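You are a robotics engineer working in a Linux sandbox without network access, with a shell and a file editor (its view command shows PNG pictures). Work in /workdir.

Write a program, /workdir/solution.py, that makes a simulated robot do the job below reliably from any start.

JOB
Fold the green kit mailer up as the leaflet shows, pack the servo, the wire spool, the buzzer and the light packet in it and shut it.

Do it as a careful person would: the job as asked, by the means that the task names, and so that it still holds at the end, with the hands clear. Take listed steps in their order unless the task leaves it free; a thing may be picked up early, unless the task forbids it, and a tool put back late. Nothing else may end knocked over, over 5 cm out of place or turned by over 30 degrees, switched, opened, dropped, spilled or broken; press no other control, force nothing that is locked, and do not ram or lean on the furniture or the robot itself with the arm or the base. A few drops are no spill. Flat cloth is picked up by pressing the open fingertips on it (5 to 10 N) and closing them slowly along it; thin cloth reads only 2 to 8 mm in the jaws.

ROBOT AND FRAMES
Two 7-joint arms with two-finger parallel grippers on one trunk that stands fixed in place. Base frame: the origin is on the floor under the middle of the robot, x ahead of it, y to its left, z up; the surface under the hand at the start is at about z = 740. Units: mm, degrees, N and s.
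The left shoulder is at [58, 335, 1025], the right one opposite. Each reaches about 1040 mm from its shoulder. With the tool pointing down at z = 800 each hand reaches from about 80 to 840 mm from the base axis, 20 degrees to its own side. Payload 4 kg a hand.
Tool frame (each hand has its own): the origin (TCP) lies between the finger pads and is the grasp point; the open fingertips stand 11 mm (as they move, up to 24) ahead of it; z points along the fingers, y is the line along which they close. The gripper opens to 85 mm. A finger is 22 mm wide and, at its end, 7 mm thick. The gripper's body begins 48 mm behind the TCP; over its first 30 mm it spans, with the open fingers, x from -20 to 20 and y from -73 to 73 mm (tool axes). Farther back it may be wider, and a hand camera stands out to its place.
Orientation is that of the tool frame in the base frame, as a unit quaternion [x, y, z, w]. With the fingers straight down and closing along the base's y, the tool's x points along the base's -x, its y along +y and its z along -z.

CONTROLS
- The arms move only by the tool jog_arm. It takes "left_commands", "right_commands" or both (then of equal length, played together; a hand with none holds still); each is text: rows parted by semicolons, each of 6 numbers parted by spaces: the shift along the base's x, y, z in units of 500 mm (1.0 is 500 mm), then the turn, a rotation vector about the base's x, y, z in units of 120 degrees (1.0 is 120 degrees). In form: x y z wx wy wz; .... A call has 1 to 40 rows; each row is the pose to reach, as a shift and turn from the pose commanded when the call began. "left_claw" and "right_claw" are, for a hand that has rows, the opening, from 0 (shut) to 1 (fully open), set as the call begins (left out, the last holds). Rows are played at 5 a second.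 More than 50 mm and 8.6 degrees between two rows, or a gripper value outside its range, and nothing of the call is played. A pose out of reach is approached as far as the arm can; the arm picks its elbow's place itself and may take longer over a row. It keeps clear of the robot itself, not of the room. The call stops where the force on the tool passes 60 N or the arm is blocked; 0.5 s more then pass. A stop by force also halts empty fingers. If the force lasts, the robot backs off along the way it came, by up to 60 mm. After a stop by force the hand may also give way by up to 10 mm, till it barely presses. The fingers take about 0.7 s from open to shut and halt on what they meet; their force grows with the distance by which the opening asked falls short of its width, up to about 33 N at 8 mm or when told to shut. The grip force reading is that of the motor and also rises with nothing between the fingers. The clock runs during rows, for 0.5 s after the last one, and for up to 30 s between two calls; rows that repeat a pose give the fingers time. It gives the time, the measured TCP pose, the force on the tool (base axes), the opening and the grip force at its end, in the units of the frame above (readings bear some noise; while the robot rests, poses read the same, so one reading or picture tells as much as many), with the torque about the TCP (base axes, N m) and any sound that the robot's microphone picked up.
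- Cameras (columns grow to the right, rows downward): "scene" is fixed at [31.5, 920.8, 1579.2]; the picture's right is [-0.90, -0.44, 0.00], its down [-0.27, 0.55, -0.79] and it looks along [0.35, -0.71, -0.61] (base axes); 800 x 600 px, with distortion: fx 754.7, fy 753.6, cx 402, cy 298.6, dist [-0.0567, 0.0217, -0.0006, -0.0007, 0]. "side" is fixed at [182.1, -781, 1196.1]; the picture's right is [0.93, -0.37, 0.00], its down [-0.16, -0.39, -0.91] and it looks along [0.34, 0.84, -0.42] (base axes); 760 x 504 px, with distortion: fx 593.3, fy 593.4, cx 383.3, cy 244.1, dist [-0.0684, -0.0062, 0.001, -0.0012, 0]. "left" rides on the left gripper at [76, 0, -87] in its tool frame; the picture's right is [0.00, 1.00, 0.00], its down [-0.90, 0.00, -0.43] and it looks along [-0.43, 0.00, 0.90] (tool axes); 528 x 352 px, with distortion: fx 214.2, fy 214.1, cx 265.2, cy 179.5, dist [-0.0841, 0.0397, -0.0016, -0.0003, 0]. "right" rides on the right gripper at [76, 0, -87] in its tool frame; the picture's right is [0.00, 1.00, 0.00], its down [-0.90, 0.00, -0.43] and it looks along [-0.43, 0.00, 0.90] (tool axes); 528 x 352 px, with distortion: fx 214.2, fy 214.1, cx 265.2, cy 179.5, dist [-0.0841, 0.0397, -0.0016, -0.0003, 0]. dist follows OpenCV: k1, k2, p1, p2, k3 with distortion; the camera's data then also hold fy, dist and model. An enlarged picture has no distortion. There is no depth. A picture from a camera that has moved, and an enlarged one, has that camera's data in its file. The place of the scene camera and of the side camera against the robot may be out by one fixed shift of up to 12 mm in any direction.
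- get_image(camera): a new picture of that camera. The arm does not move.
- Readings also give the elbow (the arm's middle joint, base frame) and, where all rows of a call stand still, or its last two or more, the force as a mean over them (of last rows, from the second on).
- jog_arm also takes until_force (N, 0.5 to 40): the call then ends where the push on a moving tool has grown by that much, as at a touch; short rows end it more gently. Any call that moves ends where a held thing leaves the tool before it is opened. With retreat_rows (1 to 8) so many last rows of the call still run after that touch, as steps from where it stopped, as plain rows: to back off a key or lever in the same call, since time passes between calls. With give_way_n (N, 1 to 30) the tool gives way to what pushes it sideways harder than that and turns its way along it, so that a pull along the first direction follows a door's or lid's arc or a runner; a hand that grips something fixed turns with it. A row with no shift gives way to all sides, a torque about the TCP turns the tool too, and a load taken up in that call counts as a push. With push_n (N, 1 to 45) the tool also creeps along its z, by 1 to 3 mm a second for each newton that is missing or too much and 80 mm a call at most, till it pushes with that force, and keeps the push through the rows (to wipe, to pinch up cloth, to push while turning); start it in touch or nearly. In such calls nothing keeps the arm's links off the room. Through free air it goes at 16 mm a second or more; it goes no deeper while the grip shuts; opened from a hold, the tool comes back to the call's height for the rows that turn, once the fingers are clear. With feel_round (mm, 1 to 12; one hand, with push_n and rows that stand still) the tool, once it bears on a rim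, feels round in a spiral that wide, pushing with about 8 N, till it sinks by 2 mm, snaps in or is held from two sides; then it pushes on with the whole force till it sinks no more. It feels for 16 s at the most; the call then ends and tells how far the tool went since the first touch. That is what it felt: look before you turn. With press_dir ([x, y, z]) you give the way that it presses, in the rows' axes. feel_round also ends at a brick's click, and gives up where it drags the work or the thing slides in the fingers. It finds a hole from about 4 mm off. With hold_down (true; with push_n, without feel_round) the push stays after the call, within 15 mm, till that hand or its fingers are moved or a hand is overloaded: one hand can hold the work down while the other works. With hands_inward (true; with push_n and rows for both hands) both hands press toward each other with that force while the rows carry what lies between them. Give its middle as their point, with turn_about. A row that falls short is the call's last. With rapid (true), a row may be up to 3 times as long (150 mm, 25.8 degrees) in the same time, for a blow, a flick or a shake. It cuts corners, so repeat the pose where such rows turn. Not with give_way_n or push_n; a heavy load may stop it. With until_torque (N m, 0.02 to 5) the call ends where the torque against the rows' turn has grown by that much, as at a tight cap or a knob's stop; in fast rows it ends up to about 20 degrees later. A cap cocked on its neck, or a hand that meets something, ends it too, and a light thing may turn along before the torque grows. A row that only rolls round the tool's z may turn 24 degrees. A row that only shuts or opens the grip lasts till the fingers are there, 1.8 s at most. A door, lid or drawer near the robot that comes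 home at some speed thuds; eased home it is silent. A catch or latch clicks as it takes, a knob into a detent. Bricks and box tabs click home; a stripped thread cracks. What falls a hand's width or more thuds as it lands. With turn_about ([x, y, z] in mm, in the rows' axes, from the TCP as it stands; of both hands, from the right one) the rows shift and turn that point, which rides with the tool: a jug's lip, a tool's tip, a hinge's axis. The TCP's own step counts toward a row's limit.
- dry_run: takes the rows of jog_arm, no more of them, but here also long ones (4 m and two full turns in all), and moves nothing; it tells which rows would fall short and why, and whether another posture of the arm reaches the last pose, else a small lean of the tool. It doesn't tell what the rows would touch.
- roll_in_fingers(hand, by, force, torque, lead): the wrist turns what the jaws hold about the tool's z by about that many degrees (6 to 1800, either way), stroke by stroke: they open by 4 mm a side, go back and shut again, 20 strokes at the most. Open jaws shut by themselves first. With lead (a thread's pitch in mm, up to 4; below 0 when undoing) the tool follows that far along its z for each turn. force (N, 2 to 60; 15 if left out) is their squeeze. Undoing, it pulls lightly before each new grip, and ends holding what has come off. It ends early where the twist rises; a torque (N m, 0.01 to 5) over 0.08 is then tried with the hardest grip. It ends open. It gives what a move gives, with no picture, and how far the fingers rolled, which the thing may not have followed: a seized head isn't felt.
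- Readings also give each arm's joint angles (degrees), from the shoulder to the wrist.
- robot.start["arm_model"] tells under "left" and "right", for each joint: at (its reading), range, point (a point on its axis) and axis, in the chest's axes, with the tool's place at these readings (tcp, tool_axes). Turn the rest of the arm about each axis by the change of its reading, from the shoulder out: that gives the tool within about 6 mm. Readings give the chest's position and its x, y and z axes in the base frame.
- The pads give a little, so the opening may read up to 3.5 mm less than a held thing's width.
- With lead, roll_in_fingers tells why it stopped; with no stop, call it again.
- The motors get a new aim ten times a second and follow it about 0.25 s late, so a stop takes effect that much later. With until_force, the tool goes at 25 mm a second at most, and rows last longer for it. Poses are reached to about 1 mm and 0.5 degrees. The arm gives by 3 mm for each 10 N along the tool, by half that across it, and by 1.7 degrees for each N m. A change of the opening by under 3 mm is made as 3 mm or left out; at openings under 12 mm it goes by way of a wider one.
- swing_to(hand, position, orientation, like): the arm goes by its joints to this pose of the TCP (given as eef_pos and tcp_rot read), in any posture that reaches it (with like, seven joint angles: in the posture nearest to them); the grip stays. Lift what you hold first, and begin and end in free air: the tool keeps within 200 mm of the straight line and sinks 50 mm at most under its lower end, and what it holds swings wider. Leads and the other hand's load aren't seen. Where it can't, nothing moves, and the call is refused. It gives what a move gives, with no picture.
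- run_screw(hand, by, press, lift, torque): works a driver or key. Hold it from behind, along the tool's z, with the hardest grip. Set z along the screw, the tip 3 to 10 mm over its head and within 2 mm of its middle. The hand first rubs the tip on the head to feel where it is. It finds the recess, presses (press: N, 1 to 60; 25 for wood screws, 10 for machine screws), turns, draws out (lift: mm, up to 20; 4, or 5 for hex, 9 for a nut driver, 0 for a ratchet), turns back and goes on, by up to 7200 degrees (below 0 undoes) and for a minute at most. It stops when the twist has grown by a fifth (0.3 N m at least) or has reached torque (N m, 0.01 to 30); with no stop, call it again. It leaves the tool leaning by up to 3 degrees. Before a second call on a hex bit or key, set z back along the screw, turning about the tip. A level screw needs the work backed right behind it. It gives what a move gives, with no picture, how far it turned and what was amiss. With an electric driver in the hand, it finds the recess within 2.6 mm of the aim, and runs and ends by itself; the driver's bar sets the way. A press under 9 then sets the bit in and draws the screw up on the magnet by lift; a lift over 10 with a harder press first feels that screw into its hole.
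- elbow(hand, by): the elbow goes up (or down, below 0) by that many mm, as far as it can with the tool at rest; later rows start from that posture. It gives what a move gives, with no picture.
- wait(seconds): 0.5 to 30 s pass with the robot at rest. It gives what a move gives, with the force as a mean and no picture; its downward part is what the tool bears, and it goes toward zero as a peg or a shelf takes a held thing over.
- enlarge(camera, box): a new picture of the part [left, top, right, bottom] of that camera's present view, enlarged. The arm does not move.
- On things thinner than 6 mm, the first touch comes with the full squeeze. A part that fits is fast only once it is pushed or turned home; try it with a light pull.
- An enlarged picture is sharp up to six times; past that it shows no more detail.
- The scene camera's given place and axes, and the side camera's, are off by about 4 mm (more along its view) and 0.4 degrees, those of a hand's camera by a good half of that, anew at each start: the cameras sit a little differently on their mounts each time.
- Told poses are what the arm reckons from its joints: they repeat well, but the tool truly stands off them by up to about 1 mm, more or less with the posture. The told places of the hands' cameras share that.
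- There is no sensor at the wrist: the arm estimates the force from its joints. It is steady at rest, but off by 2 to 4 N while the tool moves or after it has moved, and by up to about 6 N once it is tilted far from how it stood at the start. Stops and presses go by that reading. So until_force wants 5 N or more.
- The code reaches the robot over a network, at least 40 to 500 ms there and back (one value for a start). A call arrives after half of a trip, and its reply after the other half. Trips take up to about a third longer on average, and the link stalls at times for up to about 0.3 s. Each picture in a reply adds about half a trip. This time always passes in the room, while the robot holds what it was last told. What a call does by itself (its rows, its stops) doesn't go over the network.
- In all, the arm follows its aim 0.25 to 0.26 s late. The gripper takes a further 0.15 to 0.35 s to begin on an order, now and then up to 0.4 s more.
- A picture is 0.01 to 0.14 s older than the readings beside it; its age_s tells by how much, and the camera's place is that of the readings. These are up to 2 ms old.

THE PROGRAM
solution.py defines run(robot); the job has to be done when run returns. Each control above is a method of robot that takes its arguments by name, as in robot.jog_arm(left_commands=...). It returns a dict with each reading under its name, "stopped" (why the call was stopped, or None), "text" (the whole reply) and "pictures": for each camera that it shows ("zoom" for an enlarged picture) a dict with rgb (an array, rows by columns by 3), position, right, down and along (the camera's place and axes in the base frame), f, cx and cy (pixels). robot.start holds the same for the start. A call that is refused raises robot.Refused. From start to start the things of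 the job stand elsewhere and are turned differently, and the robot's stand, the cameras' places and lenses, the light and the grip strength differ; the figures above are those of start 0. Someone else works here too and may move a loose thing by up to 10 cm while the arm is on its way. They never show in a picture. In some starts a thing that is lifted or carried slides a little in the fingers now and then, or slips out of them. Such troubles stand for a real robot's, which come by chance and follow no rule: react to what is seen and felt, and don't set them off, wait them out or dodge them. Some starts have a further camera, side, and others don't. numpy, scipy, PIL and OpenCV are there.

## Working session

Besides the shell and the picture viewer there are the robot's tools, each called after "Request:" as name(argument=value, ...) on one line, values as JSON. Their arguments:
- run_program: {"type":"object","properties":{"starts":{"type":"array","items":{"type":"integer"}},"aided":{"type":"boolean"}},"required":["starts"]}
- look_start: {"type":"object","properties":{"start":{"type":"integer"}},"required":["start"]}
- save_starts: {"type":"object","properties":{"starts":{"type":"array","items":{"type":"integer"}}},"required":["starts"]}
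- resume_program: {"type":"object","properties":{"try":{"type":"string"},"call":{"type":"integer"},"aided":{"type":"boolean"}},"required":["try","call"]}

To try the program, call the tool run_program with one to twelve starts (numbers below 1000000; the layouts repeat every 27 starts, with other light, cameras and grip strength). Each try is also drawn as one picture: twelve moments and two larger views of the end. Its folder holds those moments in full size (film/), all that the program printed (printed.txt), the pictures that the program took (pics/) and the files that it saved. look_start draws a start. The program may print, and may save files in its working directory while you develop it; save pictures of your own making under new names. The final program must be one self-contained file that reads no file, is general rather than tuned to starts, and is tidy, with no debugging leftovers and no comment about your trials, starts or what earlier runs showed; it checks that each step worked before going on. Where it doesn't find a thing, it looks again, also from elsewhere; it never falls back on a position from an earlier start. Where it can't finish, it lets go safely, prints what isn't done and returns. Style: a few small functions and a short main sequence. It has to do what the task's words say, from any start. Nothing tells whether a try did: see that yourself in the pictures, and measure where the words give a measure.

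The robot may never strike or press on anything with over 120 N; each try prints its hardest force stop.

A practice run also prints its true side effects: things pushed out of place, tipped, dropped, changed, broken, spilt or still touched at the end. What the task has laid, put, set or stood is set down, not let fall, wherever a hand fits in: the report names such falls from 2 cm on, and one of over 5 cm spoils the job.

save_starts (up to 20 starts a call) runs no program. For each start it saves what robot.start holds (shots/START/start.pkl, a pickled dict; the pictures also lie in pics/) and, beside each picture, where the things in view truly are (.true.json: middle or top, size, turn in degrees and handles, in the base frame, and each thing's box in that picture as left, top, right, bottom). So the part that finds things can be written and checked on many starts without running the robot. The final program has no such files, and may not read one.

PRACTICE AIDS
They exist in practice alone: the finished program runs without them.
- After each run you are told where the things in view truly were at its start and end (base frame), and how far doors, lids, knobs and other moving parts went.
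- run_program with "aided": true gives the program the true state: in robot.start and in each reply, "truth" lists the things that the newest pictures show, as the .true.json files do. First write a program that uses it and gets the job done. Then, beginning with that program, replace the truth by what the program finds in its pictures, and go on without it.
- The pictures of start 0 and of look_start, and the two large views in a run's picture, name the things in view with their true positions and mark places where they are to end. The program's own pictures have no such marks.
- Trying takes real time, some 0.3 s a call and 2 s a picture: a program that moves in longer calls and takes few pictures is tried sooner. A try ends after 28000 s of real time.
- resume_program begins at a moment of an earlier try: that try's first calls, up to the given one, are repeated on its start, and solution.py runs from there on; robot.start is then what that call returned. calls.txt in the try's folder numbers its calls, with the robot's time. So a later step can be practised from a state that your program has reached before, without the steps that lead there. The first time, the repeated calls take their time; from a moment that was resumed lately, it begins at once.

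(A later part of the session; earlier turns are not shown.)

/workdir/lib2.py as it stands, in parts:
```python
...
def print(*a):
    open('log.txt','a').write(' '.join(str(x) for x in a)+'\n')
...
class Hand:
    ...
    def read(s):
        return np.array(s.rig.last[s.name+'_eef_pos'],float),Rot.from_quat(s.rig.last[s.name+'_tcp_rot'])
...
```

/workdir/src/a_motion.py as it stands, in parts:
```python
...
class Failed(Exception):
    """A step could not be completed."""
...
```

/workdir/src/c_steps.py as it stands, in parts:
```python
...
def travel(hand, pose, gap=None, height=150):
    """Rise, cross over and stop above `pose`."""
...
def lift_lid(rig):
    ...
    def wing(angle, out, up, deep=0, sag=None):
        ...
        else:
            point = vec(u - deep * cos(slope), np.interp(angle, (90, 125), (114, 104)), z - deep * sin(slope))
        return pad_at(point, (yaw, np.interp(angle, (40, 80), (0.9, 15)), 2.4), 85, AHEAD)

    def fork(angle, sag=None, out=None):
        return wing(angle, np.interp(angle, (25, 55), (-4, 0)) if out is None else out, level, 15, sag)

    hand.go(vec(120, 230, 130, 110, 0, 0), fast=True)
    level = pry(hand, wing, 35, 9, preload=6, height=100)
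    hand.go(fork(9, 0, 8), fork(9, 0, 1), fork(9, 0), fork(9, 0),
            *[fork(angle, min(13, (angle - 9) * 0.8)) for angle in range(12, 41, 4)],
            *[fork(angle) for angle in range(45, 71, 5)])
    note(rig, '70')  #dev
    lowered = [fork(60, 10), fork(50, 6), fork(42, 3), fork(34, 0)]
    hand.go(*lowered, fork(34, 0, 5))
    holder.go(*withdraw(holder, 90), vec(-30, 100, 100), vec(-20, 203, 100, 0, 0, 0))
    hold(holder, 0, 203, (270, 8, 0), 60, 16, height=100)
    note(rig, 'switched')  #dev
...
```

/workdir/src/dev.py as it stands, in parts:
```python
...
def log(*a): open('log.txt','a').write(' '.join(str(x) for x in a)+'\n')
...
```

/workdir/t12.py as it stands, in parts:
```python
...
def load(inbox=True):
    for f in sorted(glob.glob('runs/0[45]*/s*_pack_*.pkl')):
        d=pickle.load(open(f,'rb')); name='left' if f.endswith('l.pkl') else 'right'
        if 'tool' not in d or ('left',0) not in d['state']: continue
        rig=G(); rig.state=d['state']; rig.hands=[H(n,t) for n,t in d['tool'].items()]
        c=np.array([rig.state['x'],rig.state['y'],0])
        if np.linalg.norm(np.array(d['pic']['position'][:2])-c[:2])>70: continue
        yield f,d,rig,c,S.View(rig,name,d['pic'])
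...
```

```bash
cd /workdir && cat src/dev.py b.sh tl.sh; sed -n 400,460p src/b_vision.py; sed -n 355,452p src/c_steps.py
```

```text
import pickle, time, sys
def log(*a): open('log.txt','a').write(' '.join(str(x) for x in a)+'\n')
def trace(rig, rows, stopped):
    f=sys._getframe(2)
    while f.f_code.co_name=='go': f=f.f_back
    extra=[l for l in rig.reply['text'].split('\n') if not l.startswith(('left_','right_','chest','time_s')) and 'joints allow' not in l and 'stops so far' not in l and l.strip()]
    big=any(np.linalg.norm(h.give())>3 and h.force()<4 for h in rows)
    log('!' if extra or big else '.','%.0f'%rig.reply['time_s'],f.f_code.co_name,*['%s %s F%s e%s g%.0f j%s'%(h.name[0],' '.join('%.1f'%x if i<3 else '%.0f'%x for i,x in enumerate(h.pose(True))),
        np.round(rig.turn.inv().apply(h.reading('force'))*[1,h.side,1]).astype(int),np.round(h.give(),1),h.gap(),np.round(h.reading('joint angles')).astype(int)) for h in rows],*[e[:200] for e in extra])
ABB={'FW':'front','BW':'back','L':'lid','TF':'flap',**{s+a:n+p for s,n in (('L','left_'),('R','right_')) for a,p in (('FE','front_ear'),('BE','back_ear'),('LW','wing'),('OW','outer_wall'),('WT','wall_top'),('IW','inner_wall'))}}
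FRESH={}; NOW=[0]; CALLS=[0]
def truth(reply):
    fresh={}
    for t in reply.get('truth') or []:
        n=t['name']
        if n=='green kit mailer': fresh['box']=t
        elif n.startswith('green') and 'now' in t: fresh[''.join(w[0] for w in n.split()[3:]).upper()]=t['now']
        elif n in ('servo','wire spool','buzzer','light packet'): fresh[n]=t
    return fresh
def note(rig, name=''):
    f=truth(rig.reply); o=[]
    for k,t in f.items():
        if k=='box': o.insert(0,'box %d %d yaw %d'%(*t['centre'][:2],t['yaw']+90)+(' tilt %d'%t['tilt'] if t['tilt'] else ''))
        elif k in ABB:
            if abs(t)>2: o.append('%s %.0f'%(k,t))
        elif k==name or abs(rig.to_box(t['centre'])[1])<120: o.append('%s(%d %d %d)'%(k[:3],*rig.to_box(t['centre'])))
    if o: log('T','%.0f'%rig.reply['time_s'],name,':','; '.join(o))
COUNT=[0]
def keep(rig, name, reply, key=None):
    COUNT[0]+=1; p=dict(reply['pictures'][key or name]); fresh=truth(reply)
    if rig.reply['time_s']-NOW[0]>0.1: FRESH.clear()
    FRESH.update(fresh); NOW[0]=rig.reply['time_s']
    f=sys._getframe(1); names=[]
    while f: names.append(f.f_code.co_name); f=f.f_back
    step=names[names.index('attempt')-1] if 'attempt' in names else 'x'
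    n='s%03d_%s_%s'%(COUNT[0],step,name[0])
    cv2.imwrite(n+'.jpg',p['rgb'][:,:,::-1])
    if not key: pickle.dump(dict(pic=p,truth=fresh,state=dict(rig.state),loose=set(rig.loose),tool={h.name:(h.measured()[0],h.measured()[1].as_matrix(),h.gap()) for h in rig.hands}),open(n+'.pkl','wb'))
def compare(rig, st, share):
    b=FRESH.get('box'); o='s%03d q%.2f (%.1f %.1f %.1f)'%(COUNT[0],share,st['x'],st['y'],st['yaw'])
    if b: o+=' err(%.1f %.1f %.1f)'%(st['x']-b['centre'][0],st['y']-b['centre'][1],st['yaw']-b['yaw']-90)
    o+=''.join(' %s%.0f'%(k,st[n])+('[%.0f]'%FRESH[k] if k in FRESH and abs(FRESH[k]-st[n])>3 else '') for k,n in ABB.items() if n in rig.loose)
    if sys._getframe(2).f_code.co_name=='calibrate': o+=' mounts '+str(np.round([st[k] for k in MOUNTS],2))
    log('V','%.0f'%NOW[0],o)
def compare_part(part, likeness, place, yaw):
    t=FRESH.get(part.name); o='s%03d %s %.2f'%(COUNT[0],part.name[:3],likeness)
    if likeness:
        o+=' (%.0f %.0f %d)'%(*place[:2],yaw)
        if t: o+=' err%s'%np.round(place[:2]-t['centre'][:2],1)+('' if part.round else ' %d'%((yaw-t['yaw']+90)%180-90))
    log('P','%.0f'%NOW[0],o)
CAMS={}
def peek(rig, name='peek'):
    cam='side' if 'side' in CAMS else 'scene'
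    if cam not in CAMS: return
    p=CAMS[cam]
    d=rig.to_base(vec(0,0,70))-p['position']; z=d@p['along']; u=p['cx']+p['f']*(d@p['right'])/z; v=p['cy']+p['f']*(d@p['down'])/z; w=190*p['f']/z; H,W=p['rgb'].shape[:2]
    box=[int(max(0,u-w)),int(max(0,v-w*H/W)),int(min(W,u+w)),int(min(H,v+w*H/W))]
    if box[2]-box[0]>30 and box[3]-box[1]>30: keep(rig,name,rig.robot.enlarge(camera=cam,box=box),'zoom')
class Counted:
    def __init__(s,r): s.r=r; s.Refused=r.Refused; s.start=r.start
    def __getattr__(s,n):
        def call(**k):
            CALLS[0]+=1; return getattr(s.r,n)(**k)
        return call
def begin(rig):
    CAMS.update(rig.robot.start.get('pictures') or {}); rig.robot=Counted(rig.robot)
def checkpoint(rig, what):
    log('S','%.0f'%rig.reply['time_s'],'call',CALLS[0],what)
    pickle.dump(dict(state=rig.state,loose=rig.loose,place=rig.place,holder=rig.holder and rig.holder.name,clicks=[h.clicks for h in rig.hands],parts=[(p.place,p.yaw) for p in rig.parts],
        hands=[(h.aim[0],h.aim[1].as_quat(),h.yaw) for h in rig.hands],cams={k:{**{a:p[a] for a in ('position','right','down','along','f','cx','cy')},'rgb':p['rgb'].shape} for k,p in CAMS.items()}),open('c%03d.ck'%CALLS[0],'wb'))
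def select(rig, steps): return steps
cd /workdir; ./build.sh src/a_motion.py src/b_vision.py src/c_steps.py src/dev.py "$@"
# tl.sh RUNDIR pattern [width]: T and ! lines (or lines matching pattern)
grep -E "${2:-^[T!]}" /workdir/runs/$1/log.txt | sed 's/ j\[[^]]*\]//g; s/\.0\b//g; s/\[ */[/g; s/  */ /g; s/\. / /g; s/\.\]/]/g' | cut -c1-${3:-170}
    hand.go(over(200, 130), over(200, 110), over(190, 88), gap=62)
    hand.go(over(150, 90), over(130, 98), over(110, 103), over(88, 104), over(68, 99), astride(47, 45, 62), step=12)
    for z, lean, gap in (44, 37, 57), (41.6, 28, 52), (38, 18, 47), (35, 8, 42), (30, 2, 36), (26, 0, 30), (26, 0, 22):
        hand.go(astride(z, lean, gap), astride(z, lean, gap), gap=gap)
    hand.go(*[astride(26, 0, 10)] * 5, gap=0)
    note(hand.rig, 'squeezed')  #dev
    hand.go(astride(11, 0, 10), step=3)
    for _ in range(4):
        if hand.clicks < 2:
            hand.go(*[astride(10, 0, 10, tilt) for tilt in (-11, -14, -11, -8, -5, -2, -5, -8)])
            note(hand.rig, 'dragged')  #dev
    hand.go(hand.pose(actual=True)[:3], step=5)
    hand.go(*[hand.pose()] * 4, gap=35)
    hand.go(*withdraw(hand, 80))


def roll_side(hand):
    """Roll the inner wall in and press the side home from above."""
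    work_side(hand)
    if hand.clicks < 2:
        roll(hand)
    travel(hand, vec(0, 94, 90, 0, 0, -8), 0, 95)
    hand.go(vec(0, 94, 72), *[vec(0, 94, 57)] * 3, step=4)
    note(hand.rig, 'topped')  #dev
    hand.go(vec(0, 94, 110))
    park(hand)
    hand.expect(outer_wall=90, wall_top=90, inner_wall=90)
    see(hand)
    locked = hand.clicks > 0 and hand.angle('outer_wall') > 78
    if locked:
        hand.expect(False, outer_wall=90, wall_top=90, inner_wall=90, front_ear=90, back_ear=90)
    return locked


# ---------------------------------------------------------------- the parts

LOOK_IN = vec(-45, 70, 110, 90, 12, 0)      # the camera is over the open box
OBSTACLES = (vec(-60, -101, 0), vec(60, 101, 67)), (vec(45, -141, 66), vec(70, 141, 232))   # box and lid


def survey(rig):
    """Look the whole table over from above with both hands."""
    def way(hand, tilt):
        return vec(*hand.pose()[:2], 330), *[vec(10, 220, 330, 0, 0, tilt)] * 2

    rig.overview = []
    for tilt in 15, -15:
        rig.go({hand: way(hand, tilt) for hand in rig.hands}, gap=0, fast=True)
        rig.overview += [look(hand) for hand in rig.hands]


def spot_anywhere(rig, part):
    return spot(rig, rig.overview, part, vec(500, 0), (290, 590))


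def calibrate(rig):
    """Find how the hands' cameras sit on their mounts, from views of the flat blank from opposite sides."""
    fit(rig, rig.overview, MOUNTS)
    rig.place, views = vec(np.clip(rig.state['x'], 360, 430), np.clip(rig.state['y'], -50, 50), 0), []
    for pose in (100, 150, 260, 180, 0, 0), (100, 150, 120, 180, 0, 0), (-10, 150, 120, 0, 0, 0):
        rig.go({hand: [vec(*pose)] * 3 for hand in rig.hands}, fast=True)
        views += [look(hand) for hand in rig.hands]
    fit(rig, rig.overview + views, MOUNTS, least=0.6)


def find_all(rig):
    for hand in rig.hands:
        if hand.reading('joint angles')[6] < 0:
            hand.swing(ELBOW_OUT, (vec(480, 260 * hand.side, 1020), DOWN))
    survey(rig)
    calibrate(rig)
    return all([spot_anywhere(rig, part) for part in rig.parts])


def walls_up(rig):
    return rig.state['back'] > 45


def in_box(rig, part):
    return walls_up(rig) and np.all(abs(rig.to_box(part.place)[:2]) < [HINGE, 95])


def find(hand, part):
    """Look for the part where it was last, in the box, and then all over the table."""
    rig = hand.rig
    u, w, _ = rig.to_box(part.place) * [1, hand.side, 1]
    stands = [(vec(u, w, 130, 0, 0, 0), part.place, 130)]
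    if walls_up(rig) and w < 220:
        stands = [(vec(min(u, 0), max(w, 150), 130, 0, 0, 0), part.place, 130), (LOOK_IN, rig.place, 80)]
    for pose, centre, radius in stands[::-1 if in_box(rig, part) else 1]:
        gap, least = (0, 0.76) if pose is LOOK_IN else (85, 0.9)
        travel(hand, pose, gap, pose[2])
        if spot(rig, [look(hand)], part, centre, radius, least):
            return
    park(hand)
    survey(rig)
    seen = spot_anywhere(rig, part)
    park(*rig.hands)
```

```bash
cd /workdir && ls runs | sed 's/_start.*//' | uniq -c | tail -28 | tr '\n' ';'; ls runs/050_* | head -30; for d in runs/04[89]_* runs/050_*; do echo $d $(grep -h pried $d/*.txt | cut -c1-110 | wc -l); done | head -40
```

```text
      6 038;      1 039;      4 040;      1 041;      4 042;      4 043;      4 044;      1 045;      4 046;      1 047;      4 048;      8 049;     12 050;     12 051;     12 052;      1 053;      1 054;      1 055;      1 056;      1 057;      1 058;      1 059;      1 060;     12 061;      1 062;      1 063;      1 064;     12 065;runs/050_start29:
c000.ck
c015.ck
c027.ck
c039.ck
c051.ck
c059.ck
c080.ck
c117.ck
c124.ck
c140.ck
c159.ck
c170.ck
c190.ck
c209.ck
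c237.ck
c255.ck
c269.ck
c284.ck
c298.ck
c315.ck
c332.ck
c345.ck
calls.txt
film
film.png
log.txt
pics
printed.txt
s001_find_all_l.jpg
runs/048_start1 4
runs/048_start11 4
runs/048_start13 4
runs/048_start7 5
runs/049_start13 5
runs/049_start30 4
runs/049_start33 5
runs/049_start36 8
runs/049_start37 5
runs/049_start42 16
runs/049_start43 4
runs/049_start52 5
runs/050_start29 5
runs/050_start31 6
runs/050_start32 5
runs/050_start33 4
runs/050_start35 6
runs/050_start36 5
runs/050_start38 6
runs/050_start39 4
runs/050_start41 4
runs/050_start42 8
runs/050_start44 5
runs/050_start45 4
```

```bash
cd /workdir && for s in 31 35 38 42 36 33; do echo == $s; ./tl.sh 050_start$s "pry|pried|S .*raise the|^V" 120 | awk '/raise the back/{f=1} /raise the left/{f=0} f' | grep -A1 -B3 -m6 "pried" | grep -v "^--" | head -22; done
```

```text
== 31
 177 pry r 180.7 103.2 -11.8 110 1 2 F[0 2 5] e[0.2 0.9 1.3] g86
 179 pry r 172.6 99.4 -12 110 1 2 F[8 4 7] e[6.1 2.1 4.8] g86
 181 pry r 122.9 100.6 92.8 106 1 2 F[0 0 1] e[-0.4 0.2 -0.1] g85
T 181 pried : box 333 0 yaw 1; FW 91; RFE -30; LFE -30; L 5
 182 pry r 133.5 103.7 108.9 106 1 2 F[1 0 0] e[-0.3 0.2 -0.1] g85
 185 pry r 180.4 102.7 -11.3 110 1 2 F[0 1 5] e[-0.2 0.3 1.8] g85
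 187 pry r 172.3 99.4 -11.9 110 1 2 F[8 3 7] e[6.8 2.5 4.4] g86
 190 pry r 122.7 101.6 92.7 106 1 2 F[4 1 1] e[0.4 1.4 -0.7] g85
T 190 pried : box 333 -1 yaw 1; RLW 7; FW 91; BW 29; L 26; RFE -30; LFE -30
 190 pry r 133.3 103.9 109.1 106 1 2 F[0 1 1] e[-0.5 0.4 0.1] g85
 194 pry r 180.4 102.8 -11.5 110 1 2 F[0 0 6] e[-0.1 0.4 1.6] g85
 196 pry r 172.3 99 -11.8 110 1 2 F[11 4 7] e[7.7 2.5 4.7] g86
 198 pry r 122.2 101.7 93.3 106 1 2 F[3 2 2] e[0.9 1.8 0.1] g85
T 198 pried : box 333 -1 yaw 1; RLW 7; FW 91; BW 30; L 25; RFE -30; LFE -30
 200 pry r 177.5 103.5 18 109 1 3 F[0 0 0] e[-0.7 0.2 -0.6] g85
== 35
 195 pry r 180.6 102 -12.2 110 1 2 F[0 0 4] e[0.1 -0.4 0.9] g86
 197 pry r 172.7 98.8 -12.2 110 1 2 F[9 1 6] e[6.3 1.6 5 ] g86
 199 pry r 123.3 100.4 92.6 106 1 2 F[0 0 -1] e[0 -0.1 0.1] g85
T 199 pried : box 373 -1 yaw 2; FW 90; RFE -26; LFE -26; L 5
 200 pry r 133.1 103.3 109.1 106 1 2 F[-1 0 0] e[-0.7 -0.2 0.1] g85
 203 pry r 180.1 102.2 -11.6 110 1 2 F[-1 0 6] e[-0.4 -0.2 1.5] g85
 206 pry r 172.1 98.9 -11.8 110 1 2 F[9 1 6] e[6.6 2.1 4.8] g86
 208 pry r 122.9 101.4 92.9 106 1 2 F[2 3 0] e[0.6 1.2 -0.2] g85
T 208 pried : box 373 -1 yaw 2; RLW 7; FW 90; BW 30; L 25; RFE -26; LFE -26
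 209 pry r 133.2 103 109.1 106 1 2 F[0 -1 1] e[-0.7 -0.5 0.1] g85
 212 pry r 180.8 101.9 -11.5 110 1 2 F[-1 1 4] e[0.3 -0.4 1.6] g85
 214 pry r 172.2 98.7 -11.6 110 1 2 F[11 4 5] e[7.7 2.1 4.9] g86
 216 pry r 123 101.6 92.5 106 1 2 F[4 0 0] e[1.6 1.7 -0.7] g85
T 216 pried : box 373 -1 yaw 2; RLW 7; FW 90; BW 30; L 24; RFE -26; LFE -26
 218 pry r 177.4 103.2 18.1 109 1 2 F[-1 0 0] e[-0.8 -0 -0.5] g85
== 38
 153 pry r 180.3 102.2 -11.6 110 1 2 F[0 0 4] e[-0.2 -0.1 1.5] g85
 155 pry r 173.1 98.8 -11.7 110 1 2 F[11 2 5] e[6.7 1.6 4.9] g86
 158 pry r 123.7 99.9 93 106 1 2 F[1 0 -2] e[0.5 -0.6 -0.1] g85
T 158 pried : box 418 -2 yaw -1; FW 90; RFE -28; LFE -28; L 6
 159 pry r 133.6 103.4 109.1 106 1 2 F[-1 -1 -3] e[-0.3 -0 0 ] g85
 163 pry r 180.8 102.3 -11.3 110 1 2 F[0 0 4] e[0.3 -0.1 1.8] g85
 165 pry r 172.8 98.5 -11.6 110 1 2 F[11 2 5] e[7.3 1.6 4.7] g86
 168 pry r 123 101.5 92.7 106 1 2 F[3 1 -1] e[0.6 1.3 -0.7] g85
T 168 pried : box 418 -3 yaw -1; RLW 7; FW 90; BW 29; L 26; RFE -28; LFE -28
 168 pry r 133.4 103.2 108.9 106 1 2 F[0 -1 0] e[-0.4 -0.3 -0.1] g85
 172 pry r 181.1 101.5 -11.2 110 1 2 F[0 0 5] e[0.5 -0.8 1.9] g85
 175 pry r 172.8 99 -11.4 110 1 1 F[12 2 4] e[8.2 2.4 4.8] g86
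 177 pry r 122.3 101.5 92.8 106 1 2 F[5 1 -1] e[0.9 1.5 -0.7] g85
T 177 pried : box 418 -3 yaw -1; RLW 7; FW 90; BW 30; L 25; RFE -28; LFE -28
 179 pry r 177.8 103.5 18 109 1 3 F[0 0 0] e[-0.4 0.2 -0.9] g85
== 42
 138 pry r 180.4 102.3 -11.5 110 1 2 F[-2 0 4] e[-0.1 -0.1 1.6] g86
 140 pry r 172.8 99.1 -11.8 110 1 2 F[9 4 5] e[6.4 1.9 4.7] g86
 143 pry r 122.3 100.5 92.8 106 1 2 F[0 -1 -2] e[-1 0 -0.4] g85
T 143 pried : box 374 -1 yaw 0; FW 90; RFE -27; LFE -27; L 5
 144 pry r 132.5 102.9 108.9 106 1 2 F[0 -3 -2] e[-1.3 -0.6 -0.1] g85
 147 pry r 179.4 101.4 -11.2 110 1 2 F[-2 0 5] e[-1.1 -1 1.9] g85
 149 pry r 172.4 98.9 -11.4 110 1 2 F[10 3 5] e[7 2 4.8] g86
 151 pry r 122.5 101.4 93.2 106 1 2 F[2 1 -2] e[0.2 1.2 -0.3] g85
T 151 pried : box 374 -1 yaw 0; RLW 7; FW 90; BW 29; L 26; RFE -27; LFE -27
 152 pry r 132.7 103.2 109.7 106 1 2 F[-1 -2 -1] e[-1.2 -0.3 0.7] g85
 156 pry r 180.4 102 -11 110 1 2 F[-1 1 4] e[-0.1 -0.3 2.1] g86
 158 pry r 172 99.2 -11.5 110 1 2 F[11 3 2] e[7.5 2.6 4.5] g86
 160 pry r 121.9 101.3 93.1 107 1 2 F[4 1 -1] e[0.5 1.4 -0.6] g85
T 160 pried : box 374 -1 yaw 0; RLW 7; FW 90; BW 31; L 24; RFE -27; LFE -27
 161 pry r 132.8 102.8 109.2 106 1 2 F[-1 -3 0] e[-1.1 -0.7 0.2] g85
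 164 pry r 180 102.1 -11.4 110 1 2 F[-1 0 5] e[-0.5 -0.3 1.7] g86
 166 pry r 172.4 99.2 -11.3 110 1 1 F[12 3 4] e[8.8 3 5.1] g86
 169 pry r 121.6 101.2 93.5 107 1 2 F[4 2 -2] e[1.2 1.5 0.2] g85
T 169 pried : box 374 -1 yaw 0; RLW 7; FW 90; BW 30; L 25; RFE -27; LFE -27
 171 pry r 177.3 102.9 18.4 109 1 2 F[0 -1 0] e[-0.8 -0.4 -0.3] g85
== 36
 193 pry r 180.7 102.6 -11.6 110 1 2 F[-1 1 5] e[0.2 0.3 1.5] g86
 195 pry r 172.3 99.6 -11.8 110 1 2 F[8 3 7] e[5.9 2.3 4.8] g86
 198 pry r 122.6 100.6 92.5 106 1 2 F[0 1 1] e[-0.7 0.2 -0.6] g85
T 198 pried : box 375 -2 yaw 3; FW 90; RFE -28; LFE -28; L 5
 198 pry r 133.9 104 109.7 106 1 2 F[-1 1 0] e[0 0.5 0.6] g85
 202 pry r 180.7 102.5 -11.1 110 1 2 F[-2 0 4] e[0.2 0.1 2 ] g85
 204 pry r 171.9 99.2 -11.7 110 1 2 F[9 1 6] e[6.4 2.3 4.4] g86
 206 pry r 123.4 102.2 92.7 106 1 2 F[3 2 1] e[1.1 2 -0.9] g85
T 206 pried : box 375 -2 yaw 3; RLW 7; FW 90; BW 29; L 25; RFE -28; LFE -28
 208 pry r 177.5 103.8 18.7 109 1 2 F[0 -1 2] e[-0.7 0.5 -0.3] g85
== 33
 200 pry r 180.1 102.7 -11.3 110 1 2 F[-1 0 2] e[-0.4 0.4 1.8] g85
 203 pry r 172.4 99.3 -11.5 110 1 2 F[7 3 5] e[5.9 2.1 4.8] g86
 206 pry r 127.5 101.9 96.3 106 1 2 F[7 2 3] e[4.2 1.5 2.9] g86
T 206 pried : box 380 0 yaw -3; RLW 7; FW 91; BW 33; L 15; RFE -29; LFE -29
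 208 pry r 177.9 103.6 18.8 109 1 2 F[-1 -1 -1] e[-0.2 0.3 0 ] g85
```

```bash
cd /workdir && cat x_miss.py x_res2.py lid.sh build.sh x_first.py; ./tl.sh 064_start20011 "^[T!VS]" 150 | head -40
```

```text
_sh=see_held; OFFS=[-8,-16,0,0,0,0]
def see_held(hand):
    _sh(hand)
_rl=reopen_lid; _sl=shut_lid; _wl=work_lid
def shift(hand):
    if hand.rig.state['lid']<=15 and OFFS: hand.rig.place=hand.rig.place+[OFFS.pop(0),0,0]
def work_lid(hand): _wl(hand); shift(hand)
def reopen_lid(hand): _rl(hand); shift(hand)
def select(rig, steps):
    rig.state=dict(pickle.load(open('/workdir/cal.pk','rb'))[RUN]); rig.state.update({k:90 for k in PANELS if k!='floor'}); rig.state.update(lid=-5,flap=41,x=452,y=-8,yaw=0)
    rig.loose={'lid','flap','left_wing','right_wing'}; rig.holder=rig.left
    import json
    for c in 'scene','side':
        try: p=json.load(open('/workdir/runs/%s/pics/000_%s.json'%(RUN,c)))
        except OSError: continue
        CAMS[c]={**{k:np.array(v) if isinstance(v,list) else v for k,v in p.items()},'rgb':np.zeros((600,800,3) if c=='scene' else (504,760,3))}
    see(rig.right); see(rig.right)
    pose=pad_at(vec(-15,97,66),(0,30,0),85,-OUT); along=tool_axes(pose[3:])[2]
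    rig.left.aim=rig.left.to_base(pose+np.r_[(along*[.55,.55,0]-UP)*13,0,0,0]); log('T',rig.left.give())
    pose=pad_at(vec(-15,97,66),(0,30,0),85,-OUT); along=tool_axes(pose[3:])[2]
    return steps[-1:]
grep -v "^S" runs/$(ls runs | tail -1)/log.txt | sed 's/ j\[[^]]*\]//g; s/\.0\b//g; s/\[ */[/g; s/  */ /g' | sed -E 's/; (FW|BW|[LR](FE|BE|OW|WT|IW)) -?[0-9]+//g; s/; (ser|wir|buz|lig)\([^)]*\)//g' | grep -v -E " (park|come_over) " | cut -c1-170
cd /workdir; cat "$@" > solution.py; python3 -m pyflakes solution.py 2>/dev/null | head; python3 -c "import ast;ast.parse(open('solution.py').read())"; date
def select(rig, steps): return steps[:7]
V 973 s001 q0.87 (452.3 -11.1 0) err(0.3 -1.1 0) L-3 TF39 LLW92 RLW90[93]
V 973 s002 q0.88 (452.3 -11.1 0) err(0.3 -1.1 0) L-3 TF39 LLW94 RLW89[93]
T [1.11732868 -1.91751484 9.89110695]
S 973 call 2 shut the lid
T 987 shutting : box 452 -10 yaw 0; ser(24 -33 11); wir(26 29 12); buz(-22 48 10); lig(-24 -20 11); TF 77; LOW 90; LWT 94; LFE 90; LIW 86; LBE 90; L 2
T 989 shutting : box 452 -10 yaw 0; ser(24 -33 11); wir(26 29 12); buz(-22 47 10); lig(-24 -20 11); TF 98; LOW 90; LWT 94; LFE 90; LIW 86; L 35; LBE 9
T 991 shutting : box 452 -10 yaw 0; ser(24 -33 11); wir(26 29 12); buz(-22 47 10); lig(-24 -20 11); TF 111; LOW 90; LWT 94; L 45; LFE 90; LIW 86; LLW 
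T 993 shutting : box 452 -10 yaw 0; ser(24 -33 11); wir(26 29 12); buz(-22 47 10); lig(-24 -20 11); TF 115; L 46; LOW 90; LWT 94; LFE 90; LIW 86; LLW 
T 995 shutting : box 452 -10 yaw 0; ser(25 -33 11); wir(26 29 12); buz(-22 47 10); lig(-24 -20 11); TF 115; L 53; LOW 90; LWT 94; LFE 90; LIW 86; LLW 
! 997 tuck_flap r -22.6 0.2 79.9 89 0 -16 F[1 0 3] e[0 0 0] g51 stopped in row 3 (right hand): the held thing left the tool; the commanded pose is now
T 998 shutting : box 452 -10 yaw 0; ser(25 -33 11); wir(27 29 12); buz(-22 47 10); lig(-24 -20 11); TF 109; L 65; LOW 90; LWT 94; LFE 90; LIW 86; LLW 
T 1001 entered : box 450 -11 yaw -1; ser(22 -34 11); wir(25 27 12); buz(-23 47 10); lig(-26 -21 11); TF 104; LOW 90; LWT 94; LFE 90; LIW 86; L 67; LLW
T 1008 pressed : box 450 -11 yaw -1; ser(22 -34 11); wir(25 27 12); buz(-23 47 10); lig(-27 -21 11); L 91; FW 89; TF 88; LLW 94; LWT 94; RLW 93; RWT 8
V 1036 s006 q0.90 (449.9 -12.3 -0.9) err(-0.1 -1.3 0.1) L92 LLW94 RLW89[93]
```

```bash
cd /workdir && python3 - <<'P'
p='src/c_steps.py'; s=open(p).read()
old="""    level = pry(hand, wing, 35, 9, preload=6, height=100)
"""
new="""    if rig.state['back'] + rig.state['lid'] < 10:
        level = pry(hand, wing, 35, 9, preload=6, height=100)
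    else:
        level = 0
        travel(hand, wing(9, 10, 25), 85, 100)
"""
assert old in s
open(p,'w').write(s.replace(old,new))
P
cat > x_force.py <<'P'
MODE=[0]; DONE=set()
_begin=begin
def begin(rig):
    _begin(rig); MODE[0]=int(abs(rig.reply['left_eef_pos'][0])*10)%3; log('!','MODE',MODE[0])
_pry=pry
def pry(hand, edge, top, rest, preload=9, height=70):
    if preload==6 and 'pry' not in DONE:
        DONE.add('pry'); g=hand.give; hand.give=lambda: g()*0.01
        try: return _pry(hand,edge,top,rest,preload,height)
        finally: del hand.give
    return _pry(hand,edge,top,rest,preload,height)
_tuck=tuck_flap
def tuck_flap(hand,gap):
    if MODE[0] and 'tuck' not in DONE:
        DONE.add('tuck'); hand.rig.place=hand.rig.place+[-8*MODE[0],0,0]
    _tuck(hand,gap)
_let=let_go
def let_go(rig):
    if MODE[0]==0 and sys._getframe(1).f_code.co_name=='shut_lid' and 'let' not in DONE:
        DONE.add('let'); raise Failed('forced')
    _let(rig)
P
./b.sh x_force.py; python3 - <<'P'
import pickle,glob
for f in sorted(glob.glob('/workdir/shots/*/start.pkl'),key=lambda f:int(f.split('/')[-2]))[:27]:
    d=pickle.load(open(f,'rb')); print(f.split('/')[-2], int(abs(d['left_eef_pos'][0])*10)%3, end='; ')
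P
```

```text
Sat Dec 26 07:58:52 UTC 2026
0 2; 1 2; 2 1; 3 1; 4 0; 5 1; 6 1; 7 0; 8 1; 9 0; 10 2; 11 1; 12 1; 13 0; 14 1; 15 1; 16 1; 17 1; 18 0; 19 2; 20 2; 21 0; 22 2; 23 0; 24 1; 25 0; 26 2; 
```

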